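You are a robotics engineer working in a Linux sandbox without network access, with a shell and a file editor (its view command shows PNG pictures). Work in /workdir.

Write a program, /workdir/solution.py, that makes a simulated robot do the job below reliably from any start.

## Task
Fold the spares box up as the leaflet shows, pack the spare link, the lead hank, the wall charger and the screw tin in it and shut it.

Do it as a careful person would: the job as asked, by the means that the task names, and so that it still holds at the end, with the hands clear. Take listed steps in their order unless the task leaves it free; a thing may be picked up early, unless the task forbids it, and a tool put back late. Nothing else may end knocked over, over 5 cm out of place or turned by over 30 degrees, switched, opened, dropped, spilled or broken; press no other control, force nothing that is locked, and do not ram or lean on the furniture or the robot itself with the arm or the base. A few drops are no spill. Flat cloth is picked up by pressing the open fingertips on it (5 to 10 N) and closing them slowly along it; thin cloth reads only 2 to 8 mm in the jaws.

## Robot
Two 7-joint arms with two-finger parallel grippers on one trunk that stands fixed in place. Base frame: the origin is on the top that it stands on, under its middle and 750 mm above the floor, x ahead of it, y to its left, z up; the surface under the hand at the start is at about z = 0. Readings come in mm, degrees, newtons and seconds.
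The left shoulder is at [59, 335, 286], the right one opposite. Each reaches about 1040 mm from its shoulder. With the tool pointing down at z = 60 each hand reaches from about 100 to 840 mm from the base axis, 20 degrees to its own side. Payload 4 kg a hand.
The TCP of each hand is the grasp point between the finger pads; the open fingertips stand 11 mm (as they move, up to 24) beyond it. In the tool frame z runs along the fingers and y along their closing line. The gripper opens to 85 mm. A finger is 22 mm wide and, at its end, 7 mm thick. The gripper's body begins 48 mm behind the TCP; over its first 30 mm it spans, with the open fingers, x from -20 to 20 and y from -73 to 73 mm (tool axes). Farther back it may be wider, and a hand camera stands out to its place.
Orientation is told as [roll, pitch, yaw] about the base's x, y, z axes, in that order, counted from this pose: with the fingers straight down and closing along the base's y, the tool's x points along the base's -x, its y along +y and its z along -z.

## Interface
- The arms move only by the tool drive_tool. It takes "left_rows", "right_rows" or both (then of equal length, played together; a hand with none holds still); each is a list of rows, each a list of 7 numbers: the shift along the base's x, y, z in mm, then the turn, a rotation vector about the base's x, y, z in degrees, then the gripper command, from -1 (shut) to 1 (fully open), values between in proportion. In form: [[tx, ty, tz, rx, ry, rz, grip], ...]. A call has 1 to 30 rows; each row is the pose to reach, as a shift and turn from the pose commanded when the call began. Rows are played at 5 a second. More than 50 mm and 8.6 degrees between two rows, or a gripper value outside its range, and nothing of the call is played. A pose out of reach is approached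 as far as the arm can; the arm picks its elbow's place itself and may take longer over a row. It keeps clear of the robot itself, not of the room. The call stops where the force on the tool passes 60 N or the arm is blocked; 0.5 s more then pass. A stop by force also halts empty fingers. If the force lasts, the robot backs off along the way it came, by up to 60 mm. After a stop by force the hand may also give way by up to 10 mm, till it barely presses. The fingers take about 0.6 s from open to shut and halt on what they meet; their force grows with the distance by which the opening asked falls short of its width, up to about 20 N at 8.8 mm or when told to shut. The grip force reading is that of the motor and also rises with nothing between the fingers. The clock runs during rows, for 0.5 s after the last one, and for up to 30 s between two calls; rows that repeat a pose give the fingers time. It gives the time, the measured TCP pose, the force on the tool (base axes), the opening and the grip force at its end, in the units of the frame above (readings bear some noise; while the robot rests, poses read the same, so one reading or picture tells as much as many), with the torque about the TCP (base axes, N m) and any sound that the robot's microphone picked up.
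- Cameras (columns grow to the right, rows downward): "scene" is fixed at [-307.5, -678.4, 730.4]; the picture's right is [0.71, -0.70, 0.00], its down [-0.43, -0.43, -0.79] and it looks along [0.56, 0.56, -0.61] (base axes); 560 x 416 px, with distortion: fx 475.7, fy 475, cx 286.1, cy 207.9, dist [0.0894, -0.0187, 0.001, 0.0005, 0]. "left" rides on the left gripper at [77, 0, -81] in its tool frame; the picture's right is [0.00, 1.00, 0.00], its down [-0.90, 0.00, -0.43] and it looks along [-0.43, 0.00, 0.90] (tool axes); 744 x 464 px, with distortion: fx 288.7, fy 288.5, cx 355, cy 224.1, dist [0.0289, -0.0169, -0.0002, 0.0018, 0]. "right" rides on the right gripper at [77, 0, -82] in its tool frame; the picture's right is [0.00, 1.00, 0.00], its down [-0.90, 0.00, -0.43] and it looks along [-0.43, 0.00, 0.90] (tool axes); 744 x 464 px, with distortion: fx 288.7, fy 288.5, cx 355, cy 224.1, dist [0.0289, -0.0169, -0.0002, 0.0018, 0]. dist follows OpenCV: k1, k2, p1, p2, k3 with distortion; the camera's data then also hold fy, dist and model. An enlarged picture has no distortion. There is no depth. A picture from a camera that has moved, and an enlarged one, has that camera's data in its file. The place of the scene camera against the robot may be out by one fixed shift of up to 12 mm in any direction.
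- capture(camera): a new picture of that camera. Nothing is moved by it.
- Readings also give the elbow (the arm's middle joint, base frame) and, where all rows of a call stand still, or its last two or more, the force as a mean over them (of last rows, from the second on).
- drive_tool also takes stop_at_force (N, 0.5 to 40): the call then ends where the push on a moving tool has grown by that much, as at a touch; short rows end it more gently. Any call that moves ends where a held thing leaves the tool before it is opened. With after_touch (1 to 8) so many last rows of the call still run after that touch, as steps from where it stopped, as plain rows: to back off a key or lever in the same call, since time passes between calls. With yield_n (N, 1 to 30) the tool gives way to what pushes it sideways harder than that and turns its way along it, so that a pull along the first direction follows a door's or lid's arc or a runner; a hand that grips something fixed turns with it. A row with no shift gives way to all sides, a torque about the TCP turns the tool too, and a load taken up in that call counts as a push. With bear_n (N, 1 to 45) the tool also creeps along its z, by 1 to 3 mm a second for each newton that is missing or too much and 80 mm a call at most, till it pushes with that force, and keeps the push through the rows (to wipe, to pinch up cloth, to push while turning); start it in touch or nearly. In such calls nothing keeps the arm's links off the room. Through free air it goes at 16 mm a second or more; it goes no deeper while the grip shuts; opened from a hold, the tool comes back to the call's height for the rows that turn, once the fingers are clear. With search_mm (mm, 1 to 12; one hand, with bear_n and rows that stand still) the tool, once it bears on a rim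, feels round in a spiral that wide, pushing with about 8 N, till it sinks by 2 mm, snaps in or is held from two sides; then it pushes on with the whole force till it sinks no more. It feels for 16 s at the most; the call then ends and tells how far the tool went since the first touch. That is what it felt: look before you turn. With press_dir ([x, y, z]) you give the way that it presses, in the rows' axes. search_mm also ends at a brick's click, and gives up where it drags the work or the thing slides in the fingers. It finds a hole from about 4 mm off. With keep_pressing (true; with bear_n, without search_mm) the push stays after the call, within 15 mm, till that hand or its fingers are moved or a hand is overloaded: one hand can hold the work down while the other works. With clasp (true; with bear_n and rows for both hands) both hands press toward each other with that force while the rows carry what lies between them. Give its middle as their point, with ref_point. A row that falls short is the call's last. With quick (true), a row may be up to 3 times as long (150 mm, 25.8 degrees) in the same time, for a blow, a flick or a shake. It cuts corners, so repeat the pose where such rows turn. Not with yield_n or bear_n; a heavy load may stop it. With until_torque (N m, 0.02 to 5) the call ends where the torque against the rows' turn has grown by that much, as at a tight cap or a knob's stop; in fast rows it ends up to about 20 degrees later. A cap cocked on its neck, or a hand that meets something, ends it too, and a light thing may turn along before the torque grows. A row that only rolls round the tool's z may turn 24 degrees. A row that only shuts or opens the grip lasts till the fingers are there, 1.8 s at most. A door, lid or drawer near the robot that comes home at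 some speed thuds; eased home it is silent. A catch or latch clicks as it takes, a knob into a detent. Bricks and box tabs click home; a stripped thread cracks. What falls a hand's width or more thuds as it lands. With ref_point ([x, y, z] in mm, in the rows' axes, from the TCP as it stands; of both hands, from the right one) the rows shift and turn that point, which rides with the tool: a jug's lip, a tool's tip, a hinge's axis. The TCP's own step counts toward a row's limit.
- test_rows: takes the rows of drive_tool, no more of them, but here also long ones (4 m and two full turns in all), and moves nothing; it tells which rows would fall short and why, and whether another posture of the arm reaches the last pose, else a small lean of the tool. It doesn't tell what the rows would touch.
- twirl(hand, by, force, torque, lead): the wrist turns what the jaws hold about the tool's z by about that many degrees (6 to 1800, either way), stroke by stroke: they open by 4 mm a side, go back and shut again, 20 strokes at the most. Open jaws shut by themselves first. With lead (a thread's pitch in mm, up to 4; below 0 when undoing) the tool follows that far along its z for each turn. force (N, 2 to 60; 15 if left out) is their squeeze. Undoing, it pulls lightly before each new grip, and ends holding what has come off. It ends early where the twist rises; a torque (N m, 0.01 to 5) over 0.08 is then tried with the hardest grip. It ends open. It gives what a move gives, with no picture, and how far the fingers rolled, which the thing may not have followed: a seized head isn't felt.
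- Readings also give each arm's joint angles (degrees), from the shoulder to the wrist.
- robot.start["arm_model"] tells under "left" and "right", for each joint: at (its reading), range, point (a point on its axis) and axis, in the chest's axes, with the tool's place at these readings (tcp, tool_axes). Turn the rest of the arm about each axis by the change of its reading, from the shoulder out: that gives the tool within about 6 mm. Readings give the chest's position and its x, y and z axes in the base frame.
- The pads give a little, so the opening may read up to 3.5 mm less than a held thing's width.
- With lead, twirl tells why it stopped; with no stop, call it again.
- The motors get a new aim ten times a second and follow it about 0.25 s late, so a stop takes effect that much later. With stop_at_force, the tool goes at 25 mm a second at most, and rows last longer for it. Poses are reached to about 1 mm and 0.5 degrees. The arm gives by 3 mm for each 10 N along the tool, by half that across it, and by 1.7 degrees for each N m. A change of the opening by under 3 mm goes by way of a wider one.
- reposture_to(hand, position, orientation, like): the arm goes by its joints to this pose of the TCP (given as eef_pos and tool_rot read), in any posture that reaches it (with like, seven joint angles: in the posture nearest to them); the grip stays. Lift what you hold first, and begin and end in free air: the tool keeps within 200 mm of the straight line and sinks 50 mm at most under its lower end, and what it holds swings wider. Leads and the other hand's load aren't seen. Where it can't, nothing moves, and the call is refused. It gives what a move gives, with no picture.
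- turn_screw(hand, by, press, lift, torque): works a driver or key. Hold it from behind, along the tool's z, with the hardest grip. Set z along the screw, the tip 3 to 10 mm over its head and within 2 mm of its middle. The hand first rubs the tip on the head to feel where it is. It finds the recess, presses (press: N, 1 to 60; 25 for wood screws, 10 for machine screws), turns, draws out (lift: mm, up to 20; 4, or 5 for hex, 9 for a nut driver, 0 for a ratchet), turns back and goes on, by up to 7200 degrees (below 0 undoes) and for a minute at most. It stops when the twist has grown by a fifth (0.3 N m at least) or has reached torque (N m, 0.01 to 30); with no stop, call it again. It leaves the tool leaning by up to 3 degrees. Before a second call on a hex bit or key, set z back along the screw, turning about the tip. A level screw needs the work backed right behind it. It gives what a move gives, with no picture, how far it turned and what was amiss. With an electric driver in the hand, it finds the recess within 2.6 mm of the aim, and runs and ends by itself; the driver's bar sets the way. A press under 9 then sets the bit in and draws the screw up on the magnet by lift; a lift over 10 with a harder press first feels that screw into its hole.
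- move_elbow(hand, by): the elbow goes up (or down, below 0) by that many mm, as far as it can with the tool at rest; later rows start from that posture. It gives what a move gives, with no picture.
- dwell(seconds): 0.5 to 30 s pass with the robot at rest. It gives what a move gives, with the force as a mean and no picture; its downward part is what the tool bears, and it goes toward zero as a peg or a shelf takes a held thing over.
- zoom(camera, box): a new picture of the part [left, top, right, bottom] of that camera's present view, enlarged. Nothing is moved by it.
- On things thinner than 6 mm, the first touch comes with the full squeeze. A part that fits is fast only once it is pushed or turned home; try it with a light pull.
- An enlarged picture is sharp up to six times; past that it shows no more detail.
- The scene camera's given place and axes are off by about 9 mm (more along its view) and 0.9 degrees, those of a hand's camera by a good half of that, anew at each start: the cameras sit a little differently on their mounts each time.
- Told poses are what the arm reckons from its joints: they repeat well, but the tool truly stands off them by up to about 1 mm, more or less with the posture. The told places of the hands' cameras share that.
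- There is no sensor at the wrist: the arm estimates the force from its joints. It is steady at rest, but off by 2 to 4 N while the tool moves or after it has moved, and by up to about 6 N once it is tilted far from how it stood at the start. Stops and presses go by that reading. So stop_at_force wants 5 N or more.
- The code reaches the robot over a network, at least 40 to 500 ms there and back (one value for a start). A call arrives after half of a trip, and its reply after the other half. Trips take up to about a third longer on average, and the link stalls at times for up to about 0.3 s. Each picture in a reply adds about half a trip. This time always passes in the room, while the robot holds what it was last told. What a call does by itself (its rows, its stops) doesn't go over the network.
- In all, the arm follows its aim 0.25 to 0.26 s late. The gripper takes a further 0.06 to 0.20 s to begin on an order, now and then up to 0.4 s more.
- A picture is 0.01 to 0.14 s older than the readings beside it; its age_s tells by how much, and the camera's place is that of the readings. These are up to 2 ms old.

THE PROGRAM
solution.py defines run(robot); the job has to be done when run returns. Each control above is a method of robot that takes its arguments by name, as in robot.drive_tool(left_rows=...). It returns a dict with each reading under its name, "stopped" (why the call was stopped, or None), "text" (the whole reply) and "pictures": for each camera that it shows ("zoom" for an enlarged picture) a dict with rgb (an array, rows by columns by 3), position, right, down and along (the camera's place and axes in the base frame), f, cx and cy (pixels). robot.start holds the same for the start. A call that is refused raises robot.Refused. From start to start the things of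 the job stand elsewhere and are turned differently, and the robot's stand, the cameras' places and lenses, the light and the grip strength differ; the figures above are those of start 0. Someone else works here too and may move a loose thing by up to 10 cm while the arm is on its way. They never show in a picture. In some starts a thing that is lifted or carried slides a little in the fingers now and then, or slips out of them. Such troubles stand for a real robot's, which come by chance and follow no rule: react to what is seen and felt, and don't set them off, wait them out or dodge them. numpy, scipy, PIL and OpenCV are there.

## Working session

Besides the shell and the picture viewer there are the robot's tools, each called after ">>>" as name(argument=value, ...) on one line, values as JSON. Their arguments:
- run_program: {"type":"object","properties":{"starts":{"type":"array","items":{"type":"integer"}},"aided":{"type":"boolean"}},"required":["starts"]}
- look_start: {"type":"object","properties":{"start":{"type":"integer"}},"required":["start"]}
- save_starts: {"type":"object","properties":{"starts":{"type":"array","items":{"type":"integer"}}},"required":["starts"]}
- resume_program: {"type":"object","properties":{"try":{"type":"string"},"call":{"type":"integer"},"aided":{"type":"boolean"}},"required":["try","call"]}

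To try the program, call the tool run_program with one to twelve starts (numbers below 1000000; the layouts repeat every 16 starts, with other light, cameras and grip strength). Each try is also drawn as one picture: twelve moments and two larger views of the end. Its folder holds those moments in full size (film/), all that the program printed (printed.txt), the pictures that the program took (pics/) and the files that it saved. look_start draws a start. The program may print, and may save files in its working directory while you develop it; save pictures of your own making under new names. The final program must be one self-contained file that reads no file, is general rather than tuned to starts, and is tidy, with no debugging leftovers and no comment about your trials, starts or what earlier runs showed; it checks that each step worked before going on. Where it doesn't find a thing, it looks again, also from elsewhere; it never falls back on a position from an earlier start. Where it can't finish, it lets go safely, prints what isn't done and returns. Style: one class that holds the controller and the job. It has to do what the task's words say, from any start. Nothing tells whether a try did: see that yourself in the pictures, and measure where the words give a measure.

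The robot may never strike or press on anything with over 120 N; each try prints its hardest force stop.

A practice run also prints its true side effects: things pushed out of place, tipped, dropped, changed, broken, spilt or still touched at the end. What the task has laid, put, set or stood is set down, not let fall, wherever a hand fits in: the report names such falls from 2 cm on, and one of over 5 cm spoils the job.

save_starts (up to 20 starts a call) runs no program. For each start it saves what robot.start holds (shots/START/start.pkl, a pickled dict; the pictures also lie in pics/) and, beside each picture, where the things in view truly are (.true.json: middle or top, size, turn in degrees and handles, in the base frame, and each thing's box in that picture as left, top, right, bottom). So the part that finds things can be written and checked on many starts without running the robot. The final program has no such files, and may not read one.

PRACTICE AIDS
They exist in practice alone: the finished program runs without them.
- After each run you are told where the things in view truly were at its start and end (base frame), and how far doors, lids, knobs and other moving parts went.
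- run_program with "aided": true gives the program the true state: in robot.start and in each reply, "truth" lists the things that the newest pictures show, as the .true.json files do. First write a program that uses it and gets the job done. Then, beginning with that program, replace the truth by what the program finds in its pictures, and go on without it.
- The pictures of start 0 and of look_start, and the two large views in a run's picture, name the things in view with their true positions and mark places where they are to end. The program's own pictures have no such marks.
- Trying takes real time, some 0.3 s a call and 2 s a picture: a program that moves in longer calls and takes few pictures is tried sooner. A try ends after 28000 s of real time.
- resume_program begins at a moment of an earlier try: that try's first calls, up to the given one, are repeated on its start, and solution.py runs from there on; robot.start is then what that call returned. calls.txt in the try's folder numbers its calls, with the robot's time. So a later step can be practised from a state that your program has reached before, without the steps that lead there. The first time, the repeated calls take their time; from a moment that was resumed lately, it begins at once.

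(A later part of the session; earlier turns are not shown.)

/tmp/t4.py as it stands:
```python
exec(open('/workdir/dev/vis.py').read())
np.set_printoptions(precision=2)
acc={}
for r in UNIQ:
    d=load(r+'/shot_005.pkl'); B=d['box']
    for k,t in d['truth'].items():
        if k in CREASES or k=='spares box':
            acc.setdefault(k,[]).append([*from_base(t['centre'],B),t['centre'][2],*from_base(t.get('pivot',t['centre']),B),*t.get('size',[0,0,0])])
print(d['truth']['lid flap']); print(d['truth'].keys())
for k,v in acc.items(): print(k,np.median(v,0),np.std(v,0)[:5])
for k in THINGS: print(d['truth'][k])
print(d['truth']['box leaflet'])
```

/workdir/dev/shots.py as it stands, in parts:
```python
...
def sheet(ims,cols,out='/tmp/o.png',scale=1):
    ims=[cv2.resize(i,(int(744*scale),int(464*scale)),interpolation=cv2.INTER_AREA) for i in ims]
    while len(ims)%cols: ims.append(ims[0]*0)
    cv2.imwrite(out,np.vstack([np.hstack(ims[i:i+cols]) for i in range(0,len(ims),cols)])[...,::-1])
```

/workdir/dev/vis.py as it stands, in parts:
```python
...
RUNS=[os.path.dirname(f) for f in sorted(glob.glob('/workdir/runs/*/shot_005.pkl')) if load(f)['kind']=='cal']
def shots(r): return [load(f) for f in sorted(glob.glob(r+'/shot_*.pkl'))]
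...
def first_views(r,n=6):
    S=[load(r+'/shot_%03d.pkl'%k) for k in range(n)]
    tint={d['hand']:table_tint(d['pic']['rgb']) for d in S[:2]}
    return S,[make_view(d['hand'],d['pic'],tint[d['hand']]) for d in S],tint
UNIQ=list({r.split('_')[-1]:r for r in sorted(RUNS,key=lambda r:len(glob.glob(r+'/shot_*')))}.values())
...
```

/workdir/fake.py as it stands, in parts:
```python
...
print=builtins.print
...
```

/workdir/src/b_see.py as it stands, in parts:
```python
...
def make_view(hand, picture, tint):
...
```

```bash
cd /workdir/src; cat z_dev.py t4.py; cat ../dev/vis.py; cat ../dev/evalbox.py; ls ../dev ../shots
```

```text
import builtins, time
def print(*a):
    with open('log.txt','a') as f: builtins.print(*a,file=f)
np.set_printoptions(suppress=True,precision=1,linewidth=200)
SHORT={'left side':'SL','right side':'SR','left front ear':'eLF','right front ear':'eRF','left back ear':'eLB','right back ear':'eRB','front wall':'h1','wall top':'h2','inner wall':'h3','back wall':'BW','lid':'lid','lid flap':'flap','left lid wing':'WL','right lid wing':'WR'}
class Dev(BoxJob):
    verbose=True; spy=False
    def __init__(s,robot):
        s.calls=0; super().__init__(Counter(robot,s)); s.truth={}; s.last={}; s.note(s.state); s.infold=False
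    def resume(s,yaws,openings=(0,0)):
        for h,y,w in zip(HANDS,yaws,openings): s.aim[h][3]=y; s.aim[h]=s.measured(h); s.aim[h][6]=w
    def note(s,r):
        s.now=set()
        for t in r.get('truth') or []: n=t['name'].replace('spares box ',''); s.truth[n]=t; s.now.add(n)
        if 'lid' in s.now and 'back wall' not in s.now and s.box is not None and 'pivot' in s.truth['lid']:
            p=s.truth['lid']['pivot']; B=s.true_box(); b=np.degrees(np.arctan2(p[2]-1.5,from_base(p,s.box if B is None else B)[0]-END))
            if p[2]>3: s.truth['back wall']=dict(s.truth.get('back wall',{}),now=round(b,1)); s.now.add('BWx')
    def true_box(s):
        L={'spares box':(0,0),'back wall':(66.6,0),'front wall':(-66.6,0),'left side':(0,96.45),'right side':(0,-96.45)}
        for n,q,par in (('lid',(104.5,0),['back wall']),('lid flap',(227.5,0),['back wall','lid'])):
            if all(k in s.truth and abs(s.truth[k]['now'])<2 for k in par): L[n]=q
        ks=[k for k in L if k in s.now]
        if len(ks)<2: return None
        A=np.array([L[k] for k in ks],float); P=np.array([s.truth[k].get('pivot',s.truth[k]['centre'])[:2] for k in ks])
        a=np.degrees(np.angle((((P-P.mean(0))@[1,1j])*np.conj((A-A.mean(0))@[1,1j])).sum()))
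        return np.array([*(P.mean(0)-spin(A.mean(0),a)),a])
    def go(s,hand,poses,step=35.,**o):
        n=len(s.heard)
        try: return super().go(hand,poses,step,**o)
        finally:
            r=s.state; s.note(r); now=s.now
            if s.spy and r[hand+'_eef_pos'][2]<200 and abs(r[hand+'_eef_pos'][2]-140)>2: s.note(s.robot.capture(camera='scene')); s.now|=now
            a={SHORT[k]:s.truth[k]['now'] for k in s.truth if k in SHORT}
            ch=' '.join('%s=%.0f'%(k,v) for k,v in sorted(a.items()) if abs(v-s.last.get(k,0))>1.9 and not s.last.__setitem__(k,v))
            b=s.true_box()
            if b is not None and not np.allclose(s.last.get('box',0),b,atol=1.5): s.last['box']=b; ch+=' box'+str(b)
            m=s.measured(hand); B=s.box if s.box is not None else np.zeros(3)
            g=lambda v:'('+','.join('%.0f'%x for x in v)+')'
            F=np.array(r[hand+'_wrist_force']); e=m[:3]-s.aim[hand][:3]
            if s.verbose and (m[2]<240 or ch or r['stopped']): print('%4.0f %s p%s e%s F%s w%.0f g%.0f'%(r['time'],hand[0],g([*from_base(m,B),m[2]]),g([*spin(e[:2],-B[2]),e[2]]),g([*spin(F[:2],-B[2]),F[2]]),r[hand+'_gripper_width'],r[hand+'_grip_force']),(r['stopped'] or '')[:70],s.heard[n:],'>>',ch)
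    def drive(s,paths,**o):
        if len(paths)==1: return super().drive(paths,**o)
        try: return super().drive(paths,**o)
        finally:
            r=s.state; s.note(r)
            if s.spy: s.snap((20,0,50),70); s.note(s.robot.capture(camera='scene'))
            a={SHORT[k]:s.truth[k]['now'] for k in s.truth if k in SHORT}
            ch=' '.join('%s=%.0f'%(k,v) for k,v in sorted(a.items()) if abs(v-s.last.get(k,0))>.9 and not s.last.__setitem__(k,v))
            g=lambda v:'('+','.join('%.0f'%x for x in v)+')'; B=s.box
            print('%4.0f'%r['time'],*['%s p%s F%s'%(h[0],g([*from_base(s.measured(h),B),s.measured(h)[2]]),g(r[h+'_wrist_force'])) for h in HANDS],(r['stopped'] or '')[:70],[l for l in r['text'].splitlines() if l.startswith('heard')],'>>',ch,s.true_box())
    def swing(s,hand,pose):
        t=s.state['time']; a=s.aim[hand]
        try: ok=super().swing(hand,pose)
        except Trouble: print(s.state['text']); raise
        s.note(s.state)
        print('%4.0f %s swing'%(s.state['time'],hand[0]),ok,a[:4],'->',pose[:6],'dt %.1f'%(s.state['time']-t),'e',(s.measured(hand)-pose)[:6],'dq',(s.state[hand+'_joint angles']-posture(hand,pose)).round())
        return ok
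    def back_off(s):
        print(s.state['text']); super().back_off()
    def set_up(s,work,wanted):
        t=time.process_time(); c=super().set_up(work,wanted)
        print('  cast',c[0],'start',c[1][0][0],'hold',c[2],'press',c[3],'box',s.box,'cpu %.1f'%(time.process_time()-t)); return c
    def move_box(s,goal,*a):
        print('  move box',s.box,'->',goal,*a); return super().move_box(goal,*a)
    def snap(s,p=(0,0,20),r=160):
        cam=s.robot.capture(camera='scene')['pictures']['scene']; d=to_base(p,s.box)-cam['position']
        u,v=[cam['f']*(d@cam[k])/(d@cam['along'])+cam[c] for k,c in (('right','cx'),('down','cy'))]
        s.robot.zoom(camera='scene',box=[int(max(u-r*.7,0)),int(max(v-r*.6,0)),int(u+r*.7),int(v+r*.4)])
    def until(s,what,*a):
        print('==',what,'call',s.calls); s.spy=False; return super().until(what,*a[:2],3)
    def plan_carry(s,name,goals):
        t=time.process_time(); p=super().plan_carry(name,goals)
        print('  carry',name,s.things[name],p and (p[0],p[1][0],p[1][-1]),'cpu %.1f'%(time.process_time()-t)); return p
class Counter:
    def __init__(s,robot,owner): s.r=robot; s.o=owner; s.start=robot.start; s.Refused=robot.Refused
    def __getattr__(s,n):
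        f=getattr(s.r,n)
        def g(*a,**k):
            s.o.calls+=1
            try: return f(*a,**k)
            except s.Refused as e: print('REFUSED',n,e); raise
        return g
import pickle
class Aided(Dev):
    nshot=0
    def mount_cam(s,hand):
        M=tool_axes(s.aim[hand])
        return s.aim[hand][:3]+M@[77,0,-81], np.array([[0,1,0],[-.9,0,-.43],[-.43,0,.9]])@M.T, dict(f=288.7,cx=365,cy=228)
    def shot(s,kind,hand,points=None):
        if points is None: r=s.robot.capture(camera=hand); pic=r['pictures'][hand]
        else:
            pos,ax,p=s.mount_cam(hand); d=(points-pos)@ax.T; uv=d[:,:2]/np.maximum(d[:,2:],20)*p['f']+[p['cx'],p['cy']]
            lo=np.maximum(uv.min(0)-20,0); hi=np.minimum(uv.max(0)+20,[744,464])
            r=s.robot.zoom(camera=hand,box=[int(v) for v in (*lo,*hi)]); pic=r['pictures']['zoom']
        s.note(r); s.take(); pic=dict(pic); pic['rgb']=cv2.imencode('.png',pic['rgb'])[1]
        st={k:v for k,v in s.state.items() if k not in('pictures','truth')}
        pickle.dump(dict(kind=kind,hand=hand,pic=pic,state=st,aim=dict(s.aim),truth=dict(s.truth),now=set(s.now),box=s.box,angles=dict(s.angles),things=dict(s.things),leaflet=s.leaflet,unsure=set(s.unsure),call=s.calls),open('shot_%03d.pkl'%s.nshot,'wb')); s.nshot+=1
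    def take(s):
        b=s.true_box()
        if b is not None: s.box=b
        for k in CREASES:
            if k in s.truth: s.angles[k]=s.truth[k]['now']
        for k in THINGS:
            if k in s.now or (k in s.truth and k not in s.things): s.things[k]=np.array([*s.truth[k]['centre'][:2],s.truth[k]['yaw']])
        t=s.truth.get('box leaflet')
        if t: s.leaflet=np.array([*t['centre'][:2],t['yaw']+90])
    def corners(s): return to_base(np.vstack(panels(s.angles)+(panels({**s.angles,'back wall':60,'lid':10})+panels({**s.angles,'back wall':70,'lid':50}) if s.packed[3:] else [])),s.box)
    def rest(s,h): s.go(h,[s.aim[h]])
    def survey(s):
        s.take()
        for h in HANDS:
            if s.aim[h][2]<330: s.go(h,[changed(s.aim[h],z=330)])
        s.go_home()
        for h in HANDS: s.shot('home',h)
        if abs(s.box[2])<90: s.wall_x=490
        else: s.edge_x=337
        for h in HANDS:
            s.shot('flat',h,s.corners())
            s.travel(h,s.home(h,(230,110,310,180,0,0,0))); s.shot('cal',h); s.go_home(h)
        print('survey',s.box,s.leaflet,s.things)
    def see_box(s):
        s.go_home()
        if s.unsure or s.state is not getattr(s,'seen',None):
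            for h in HANDS: s.shot('box',h,s.corners())
            s.seen=s.state
        if s.unsure: print('  seen',{SHORT[k]:v for k,v in s.angles.items() if abs(v)>2})
        s.unsure=set()
    def check_box(s,h):
        b=s.box; s.shot('check',h)
        if np.abs(wrap(s.box-b)).max()>5: raise Trouble('the box has moved')
        s.box=b
    def see_things(s):
        if s.state is not getattr(s,'seen2',None):
            for h in HANDS: s.shot('things',h)
            s.seen2=s.state
    def see_thing(s,name,hand):
        s.rest(hand); s.shot('thing '+name,hand)
def run(robot):
    c=Aided(robot); c.take()
    try: c.do()
    except Trouble as e: print('GAVE UP',e)
    for dt in (5,30):
        c.state=c.robot.dwell(seconds=dt); c.note(c.robot.capture(camera='scene')); print('after',dt,{k:c.truth[k]['now'] for k in ('lid','back wall','lid flap','left lid wing','right lid wing')},'lid' in c.now)
    print('END calls',c.calls,c.state['time'],c.angles); c.snap((0,0,30),100)
import sys,os,time; sys.path.insert(0,'/workdir/dev')
from shots import *
for _f in ('a_head','b_model','b_see'): exec(compile(open(f'/workdir/src/{_f}.py').read(),_f,'exec'))
np.set_printoptions(suppress=True,precision=1,linewidth=220)
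RUNS=[os.path.dirname(f) for f in sorted(glob.glob('/workdir/runs/*/shot_005.pkl')) if load(f)['kind']=='cal']
def shots(r): return [load(f) for f in sorted(glob.glob(r+'/shot_*.pkl'))]
def overlay(view,box,angles,reach=3,k=1):
    im=cv2.resize(np.clip(view.rgb,0,255).astype(np.uint8),None,fx=k,fy=k,interpolation=cv2.INTER_CUBIC); fr=panel_frames(angles,box); m,o,f,c=match_edges(view,fr,MARKS,reach)
    for p,cc in zip(project(view,mark_points(fr,m)),c): cv2.circle(im,tuple(np.int32((p*k+(k-1)/2)*16)),20,(0,255,0) if cc>.25 else (255,0,0) if cc<-.1 else (255,255,0),-1,cv2.LINE_AA,4)
    return im
def fit_fixed(*a,**k): return fit_card(*a,slip=0,**k)
def first_views(r,n=6):
    S=[load(r+'/shot_%03d.pkl'%k) for k in range(n)]
    tint={d['hand']:table_tint(d['pic']['rgb']) for d in S[:2]}
    return S,[make_view(d['hand'],d['pic'],tint[d['hand']]) for d in S],tint
UNIQ=list({r.split('_')[-1]:r for r in sorted(RUNS,key=lambda r:len(glob.glob(r+'/shot_*')))}.values())
flat=dict.fromkeys(CREASES,0.)
exec(open('/workdir/dev/vis.py').read())
cv2.setNumThreads(1)
SH=dict(zip(CREASES,'h1 h2 h3 BW lid flap SL eLF eLB WL SR eRF eRB WR'.split()))
def hope(u,a):
    if u.endswith('side'): return {u:82,u.replace('side','front ear'):-37,u.replace('side','back ear'):-37}
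    if u.endswith('ear'): return {u:86}
    if u=='front wall': return {k:90 for k in CREASES if k.split()[-1] in('side','ear') or k in('front wall','wall top','inner wall')}
    if u=='back wall': return {u:22 if a[u]<12 else 38}
    if u=='lid': return {'back wall':90,'lid':90 if a['lid']+a['back wall']>140 else 72,'left lid wing':86,'right lid wing':86}
    return {u:{'inner wall':80,'lid flap':90}.get(u,46)}
def one(r):
    rng=np.random.default_rng(0); out=[]; S=shots(r); _,V,tint=first_views(r)
    e={h:fit_fixed([V[k]],S[0]['box'],flat,(16,12,8,5,3,3),shift=5)[2][h] for h,k in zip(HANDS,(2,4))}
    box,angles=S[0]['box'],flat; E=[]; T=[]; Q=[]
    for i,d in enumerate(S):
        if d['kind']!='box' or d['hand']!='right': continue
        W=[remounted(make_view(x['hand'],x['pic'],tint[x['hand']]),e[x['hand']]) for x in S[i-1:i+1]]
        if not d['unsure'] and np.abs(wrap(d['box']-box)).max()>5: box=d['box']+rng.normal(size=3)*[3,3,1.5]
        t=time.process_time(); b0,a0=box,angles; box,angles,q=read_box(W,box,[angles]+[{**angles,**hope(u,angles)} for u in d['unsure']]); T.append(time.process_time()-t); Q.append(q)
        db=wrap(box-d['box']); da={SH[k]:'%.0f/%.0f'%(angles[k],d['angles'][k]) for k in CREASES if abs(angles[k]-d['angles'][k])>(6 if k in('back wall','lid','left side','right side','front wall') else 15)}
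        bad=np.abs(db*[1,1,2]).max()>1.7
        if not bad: E.append(db)
        if bad or da or q<.5:
            out.append(f'   {i} q{q:.2f} {db if bad else ""} {da} {d["unsure"] or ""}'.replace("'",""))
            cv2.imwrite(f'/tmp/bad/{r[14:]}_{i}.png',np.hstack([overlay(w,box,angles) for w in W])[...,::-1])
        if np.abs(db).max()>5 or any(abs(angles[k]-d['angles'][k])>25 for k in CREASES): box,angles=d['box'],dict(d['angles'])
    E=np.array(E); return '\n'.join([f'{r[14:]} n{len(T)} mean {E.mean(0).round(2)} sd {E.std(0).round(2)} q {np.min(Q):.2f}/{np.median(Q):.2f} t {np.mean(T):.1f}/{np.max(T):.1f}']+out)
if __name__=='__main__':
    import multiprocessing as mp
    os.system('rm -rf /tmp/bad; mkdir -p /tmp/bad'); np.set_printoptions(precision=2)
    R=[r for r in RUNS if any(a in r for a in sys.argv[1:])]
    with mp.Pool(2) as p:
        for o in p.imap(one,R): print(o,flush=True)
../dev:
arm.py
base.py
ctl.py
ctl2.py
e1.py
e10.py
e11.py
e12.py
e13.py
e14.py
e15.py
e2.py
e3.py
e4.py
e5.py
e6.py
e7.py
e8.py
e9.py
evalbox.py
ops.py
ops2.py
shots.py
true_local.json
true_pose.json
vis.py

../shots:
0
1
10
11
12
13
14
15
2
3
4
5
6
7
8
9
```

```bash
cd /workdir; cp -r src src_bak7; cat dev/shots.py; cat fake.py; python3 - <<'E'
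exec(open('/workdir/dev/vis.py').read())
print(len(RUNS),[r[14:] for r in UNIQ])
for r in UNIQ: print(r[14:],len(glob.glob(r+'/shot_*')),end='; ')
S=shots(UNIQ[-1]); print([ (d['kind'],d['hand'][0]) for d in S][:200])
E
```

```text
import pickle,glob,cv2,numpy as np
def load(f):
    d=pickle.load(open(f,'rb')); d['pic']['rgb']=cv2.imdecode(d['pic']['rgb'],1); d['file']=f
    for k in ('position','right','down','along'): d['pic'][k]=np.array(d['pic'][k],float)
    return d
def sheet(ims,cols,out='/tmp/o.png',scale=1):
    ims=[cv2.resize(i,(int(744*scale),int(464*scale)),interpolation=cv2.INTER_AREA) for i in ims]
    while len(ims)%cols: ims.append(ims[0]*0)
    cv2.imwrite(out,np.vstack([np.hstack(ims[i:i+cols]) for i in range(0,len(ims),cols)])[...,::-1])
import sys,json,glob,pickle,time,builtins,traceback
sys.path.insert(0,'/workdir')
import solution as S
from solution import *
print=builtins.print
S.print=builtins.print
from dev.arm import fk,track,LIM
POSE=json.load(open('/workdir/dev/true_pose.json'))
def layout(n):
    T={}
    for f in glob.glob(f'/workdir/shots/{n}/pics/*.true.json'):
        d=json.load(open(f)); d=d if isinstance(d,list) else d.get('things',d)
        for t in d: T[t['name']]=t
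    th={k:np.array([*T[k]['centre'][:2],T[k]['yaw']],float) for k in THINGS if k in T}
    guess={0:('screw tin',(130,-215,0)),4:('screw tin',(150,-230,0)),7:('screw tin',(150,-220,0)),11:('screw tin',(200,-215,0)),14:('spare link',(200,-220,170))}
    if n in guess: th[guess[n][0]]=np.array(guess[n][1],float)
    if n==4: th['wall charger']=np.array([40,-200,-80.])
    t=T.get('box leaflet'); lf=np.array([*t['centre'][:2],t['yaw']+90.]) if t else np.array([-200,400,0.])
    return np.array(POSE[str(n)]),th,lf
def elbow(hand,pose):
    s=np.array([59,335*SIGN[hand],286.]); w=wrists(pose); d=np.linalg.norm(w-s); e=(w-s)/d
    a=(421**2-315**2+d*d)/(2*d); h=np.sqrt(max(421**2-a*a,0)); up=np.array([0,0.3*SIGN[hand],1.]); up-=up@e*e
    return s+a*e+h*up/np.linalg.norm(up)
def links(hand,q):
    pt=fk(hand,q)[3]; return np.vstack([np.linspace(pt[1],pt[3],10),np.linspace(pt[3],pt[5],9)[1:]])
class R:
    Refused=KeyError
    def reposture_to(s,hand,position,orientation,like):
        c=s.c; q=track(hand,like,[c.target]*2)[-1][0]; q0=np.array(c.state[hand+'_joint angles']); c.nset+=1; c.calls+=1
        path=np.array([fk(hand,q0+(q-q0)*t)[0] for t in np.linspace(0,1,12)]); a,b=path[0],path[-1]
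        t=np.clip((path-a)@(b-a)/max((b-a)@(b-a),1),0,1); dev=np.linalg.norm(path-a-t[:,None]*(b-a),axis=1).max(); sink=min(a[2],b[2])-path[:,2].min()
        o=links(OTHER[hand],c.state[OTHER[hand]+'_joint angles']); arms=min(np.linalg.norm(links(hand,q0+(q-q0)*t)[:,None]-o,axis=2).min() for t in np.linspace(0,1,8))
        for k,v in (('dev',-dev),('sink',-sink),('arms',arms),('lim',np.minimum(q-LIM[:,0],LIM[:,1]-q)[[0,1,2,4,5,6]].min())):
            if v<c.worst.get(k,(1e9,))[0]: c.worst[k]=(round(v),c.stepname,hand,c.aim[hand].round(),c.target.round(),q0.round(),q.round())
        c.state[hand+'_joint angles']=q; c.state[hand+'_elbow']=links(hand,q)[9]; c.state['stopped']=None; return c.state
    def __init__(s,n): s.start=pickle.load(open(f'/workdir/shots/{n}/start.pkl','rb'))
EFFECT={'side':82,'lid wing':51,'lid flap':89,'back ear':90,'front ear':88,'inner wall':80,'back wall':19}
class Fake(BoxJob):
    def __init__(s,n,verbose=True):
        super().__init__(R(n)); s.state=dict(s.state); s.box,s.things,s.leaflet=layout(n); s.rows_n=0; s.calls=0; s.v=verbose; s.ev=[]; s.width=3; s.robot.c=s; s.worst={}; s.stepname=''; s.nset=0
        if abs(wrap(s.box[2]))<90: s.wall_x=490
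        else: s.edge_x=337
    def say(s,*a):
        if s.v: print('   ',*a)
    def measured(s,hand): return s.aim[hand].copy() if hasattr(s,'box') else super().measured(hand)
    def go(s,hand,poses,step=35.,carrying=False,**o):
        p=in_steps(s.aim[hand],poses,step); s.rows_n+=len(p); s.calls+=(len(p)+19)//20; s.aim[hand]=p[-1]
        tr=track(hand,s.state[hand+'_joint angles'],p); q=tr[-1][0]; s.state[hand+'_joint angles']=q
        o=links(OTHER[hand],s.state[OTHER[hand]+'_joint angles'])
        for (qq,err),pose in zip(tr,p):
            L=links(hand,qq); m=np.minimum(qq-LIM[:,0],LIM[:,1]-qq); m[3]+=10
            for k,v in (('err',-err),('lim',m.min()),('post',np.hypot(L[:,0],L[:,1]).min()),('arms',np.linalg.norm(L[:,None]-o,axis=2).min()),('elbow z',L[9,2]),('j2',qq[1])):
                if v<s.worst.get(k,(1e9,))[0]: s.worst[k]=(round(v),s.stepname,hand,pose.round(),qq.round())
        s.state[hand+'_elbow']=links(hand,q)[9]; s.state[hand+'_gripper_width']=max(p[-1,6],s.width); s.heard+=' click click'
        return False
    def drive(s,paths,**o):
        for h,p in paths.items(): s.go(h,p)
        return False
    def travel(s,hand,goal):
        try: super().travel(hand,goal)
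        except Trouble:
            s.say('NO WAY',hand,s.aim[hand],goal,'other',s.aim[OTHER[hand]],s.room(hand,goal)); raise
    def swing(s,hand,pose): s.target=pose; return super().swing(hand,pose)
    def survey(s):
        s.go_home()
    def see_box(s): s.go_home()
    def check_box(s,h): pass
    def see_things(s): pass
    def see_thing(s,name,hand): s.width=THINGS[name][0][1]
    def move_box(s,goal,*a):
        s.width=3; s.say('move',s.box,'->',goal); b=s.box.copy(); super().move_box(goal,*a)
        if not np.allclose(b,s.box): s.ev.append('move')
    def press_tabs(s,*a): s.state[a[0]+'_gripper_width']=9; super().press_tabs(*a)
    def drag_box(s,goal): s.ev.append('drag'); super().drag_box(goal)
    def plan_carry(s,name,goals):
        t=time.time(); s.stepname=name; p=super().plan_carry(name,goals); s.ev.append(name.split()[1])
        s.say('carry',name,s.things[name],len(goals),p and (p[0],p[1][0],p[1][-1]),'%.1fs'%(time.time()-t)); return p
    def set_up(s,work,wanted):
        t=time.time(); c=super().set_up(work,wanted); s.say('cast',c[0],c[1][0][0],c[2],c[3],'%.1fs'%(time.time()-t)); return c
    def fold(s,name,least,work,wanted):
        s.say('==',name); s.stepname=name
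        if name=='front wall':
            for k in SIDES: s.move_box(s.box,[k])
            s.width=9
        s.perform(work(0),wanted)
        for k,v in EFFECT.items():
            if name.endswith(k): s.angles[name]=v
        if name.endswith('side'):
            for e in ('front','back'): s.angles[name.replace('side',e+' ear')]=-43
        if name=='front wall': s.angles.update({'front wall':89,'wall top':86,'inner wall':93,'left side':89,'right side':89,'left front ear':89,'right front ear':89})
        if name in('inner wall','front wall'): s.box=s.box+[*spin([7,0],s.box[2]),0]
        if least==40 and name=='back wall': s.angles[name]=50; s.angles['lid']=3
        if name=='lid flap': s.box=s.box+[-5,0,0]
    def until(s,what,done,act,tries=4):
        if what=='shut the lid':
            s.stepname='tuck'; s.say('== tuck'); act(0); s.angles.update({'back wall':88,'lid':63,'left lid wing':86,'right lid wing':86}); s.box=s.box-[6,0,0]
            s.stepname='close'; s.say('== close'); act(0); return
        for k in range(3):
            act(0)
            if done(): return
        raise Trouble(what)
if __name__=='__main__':
    ns=[int(a) for a in sys.argv[1:] if a.isdigit()]
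    for n in ns:
        c=Fake(n,'v' in sys.argv); t=time.time()
        try: c.do(); r='ok'
        except Trouble as e: r='TROUBLE %s'%e
        print(n,r,'calls',c.calls,'rows',c.rows_n,'cpu %.0f'%(time.time()-t),c.box,c.ev,'settles',c.nset,flush=True)
        for k,v in c.worst.items():
            if v[0]<dict(err=-1,lim=5,post=50,arms=112,dev=-180,sink=-30,j2=-15).get(k,450): print('      ',k,*v,flush=True)
28 ['074_start30', '067_start4', '066_start0', '067_start3', '066_start1', '074_start17', '067_start10', '066_start14', '066_start6', '074_start18', '074_start31', '074_start28', '074_start24', '074_start21', '074_start29']
074_start30 20; 067_start4 90; 066_start0 87; 067_start3 84; 066_start1 93; 074_start17 56; 067_start10 101; 066_start14 92; 066_start6 111; 074_start18 92; 074_start31 93; 074_start28 98; 074_start24 99; 074_start21 100; 074_start29 105; [('home', 'l'), ('home', 'r'), ('flat', 'l'), ('cal', 'l'), ('flat', 'r'), ('cal', 'r'), ('box', 'l'), ('box', 'r'), ('check', 'r'), ('box', 'l'), ('box', 'r'), ('thing spare link', 'r'), ('box', 'l'), ('box', 'r'), ('thing lead hank', 'l'), ('box', 'l'), ('box', 'r'), ('check', 'l'), ('box', 'l'), ('box', 'r'), ('check', 'l'), ('box', 'l'), ('box', 'r'), ('check', 'l'), ('box', 'l'), ('box', 'r'), ('check', 'l'), ('box', 'l'), ('box', 'r'), ('check', 'r'), ('box', 'l'), ('box', 'r'), ('check', 'r'), ('box', 'l'), ('box', 'r'), ('check', 'l'), ('box', 'l'), ('box', 'r'), ('check', 'r'), ('box', 'l'), ('box', 'r'), ('check', 'l'), ('box', 'l'), ('box', 'r'), ('check', 'l'), ('box', 'l'), ('box', 'r'), ('check', 'r'), ('box', 'l'), ('box', 'r'), ('check', 'r'), ('box', 'l'), ('box', 'r'), ('check', 'l'), ('box', 'l'), ('box', 'r'), ('check', 'l'), ('box', 'l'), ('box', 'r'), ('check', 'r'), ('box', 'l'), ('box',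 'r'), ('things', 'l'), ('things', 'r'), ('thing spare link', 'r'), ('box', 'l'), ('box', 'r'), ('things', 'l'), ('things', 'r'), ('thing lead hank', 'l'), ('box', 'l'), ('box', 'r'), ('things', 'l'), ('things', 'r'), ('thing wall charger', 'l'), ('box', 'l'), ('box', 'r'), ('things', 'l'), ('things', 'r'), ('thing screw tin', 'l'), ('box', 'l'), ('box', 'r'), ('things', 'l'), ('things', 'r'), ('check', 'r'), ('box', 'l'), ('box', 'r'), ('check', 'r'), ('box', 'l'), ('box', 'r'), ('check', 'r'), ('box', 'l'), ('box', 'r'), ('check', 'r'), ('box', 'l'), ('box', 'r'), ('check', 'l'), ('box', 'l'), ('box', 'r'), ('check', 'l'), ('box', 'l'), ('box', 'r'), ('check', 'r'), ('box', 'l'), ('box', 'r')]
```

View /workdir/start0/pics/000_scene.png

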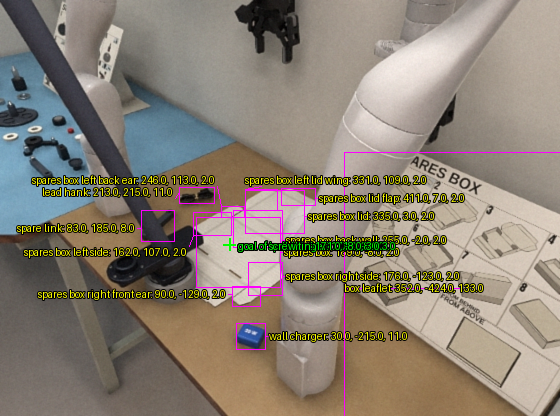

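```bash
cd /workdir; python3 - <<'E'
exec(open('/workdir/dev/vis.py').read())
ims=[]
for r in [x for x in UNIQ if x.split('start')[1] in('0','3','17','28')]:
    S,V,t=first_views(r,2); print(r,S[0]['things'],S[0]['leaflet'])
    ims+=[np.clip(v.rgb,0,255).astype(np.uint8) for v in V]
sheet(ims,2,'/tmp/o.png',1)
E
```

```text
/workdir/runs/066_start0 {'spare link': array([ 83., 185.,  21.]), 'lead hank': array([213., 215., -23.]), 'wall charger': array([  30., -215.,  -66.]), 'screw tin': array([ 110., -235.,  -73.])} [ 352. -424.   -1.]
/workdir/runs/067_start3 {'spare link': array([ 236., -241.,  164.]), 'lead hank': array([  43., -215.,  146.]), 'wall charger': array([152., 163., 111.]), 'screw tin': array([ 73., 227.,  84.])} [-113.  340.  184.]
/workdir/runs/074_start17 {'spare link': array([  9., 217.,  17.]), 'lead hank': array([254., 259.,  26.]), 'wall charger': array([  68., -147.,  -50.]), 'screw tin': array([ 149., -161.,  -74.])} [ 340. -305.   -2.]
/workdir/runs/074_start28 {'spare link': array([150., 220.,  -2.]), 'lead hank': array([212., 143.,   4.]), 'wall charger': array([  32., -234.,  -65.]), 'screw tin': array([ 179., -256.,  -93.])} [ 350. -401.    1.]
```

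View /tmp/o.png

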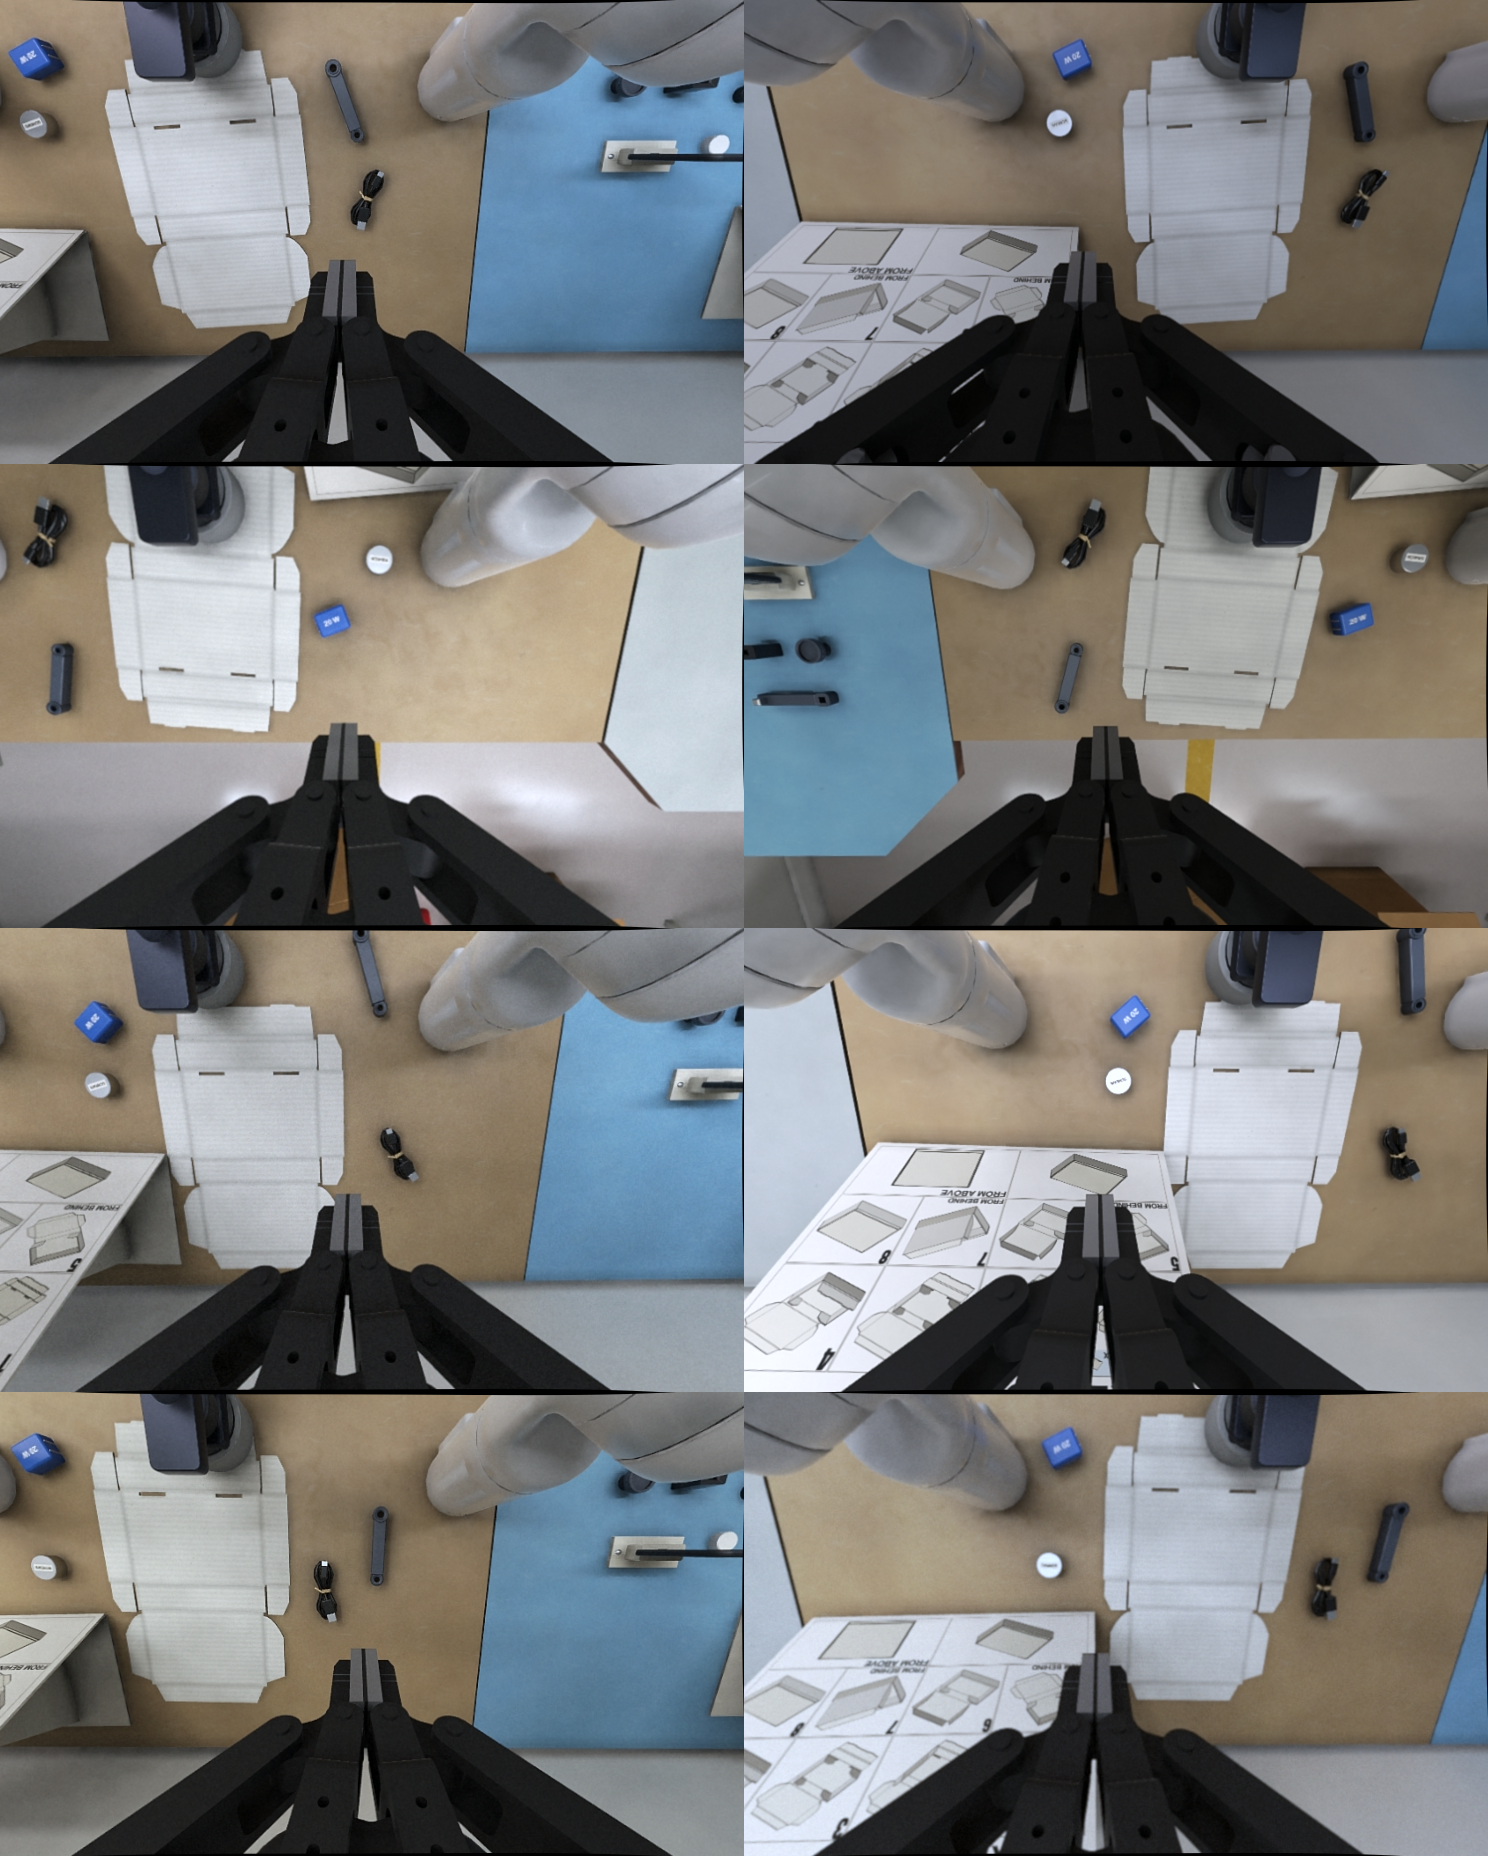

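```bash
cd /workdir; python3 - <<'E'
exec(open('/workdir/dev/vis.py').read())
ims=[]
for r in [x for x in UNIQ if x.split('start')[1] in('24','29','6')]:
    S=shots(r); _,V,t=first_views(r,2)
    mk=lambda d:np.clip(make_view(d['hand'],d['pic'],t[d['hand']]).rgb,0,255).astype(np.uint8)
    ims+=[mk(d) for d in [d for d in S if d['kind'].startswith('thing ')][-4:]]
    ims+=[mk(d) for d in [d for d in S if d['kind']=='things'][-2:]]
sheet(ims,3,'/tmp/o.png',0.8)
E
```

```text
(no output)
```

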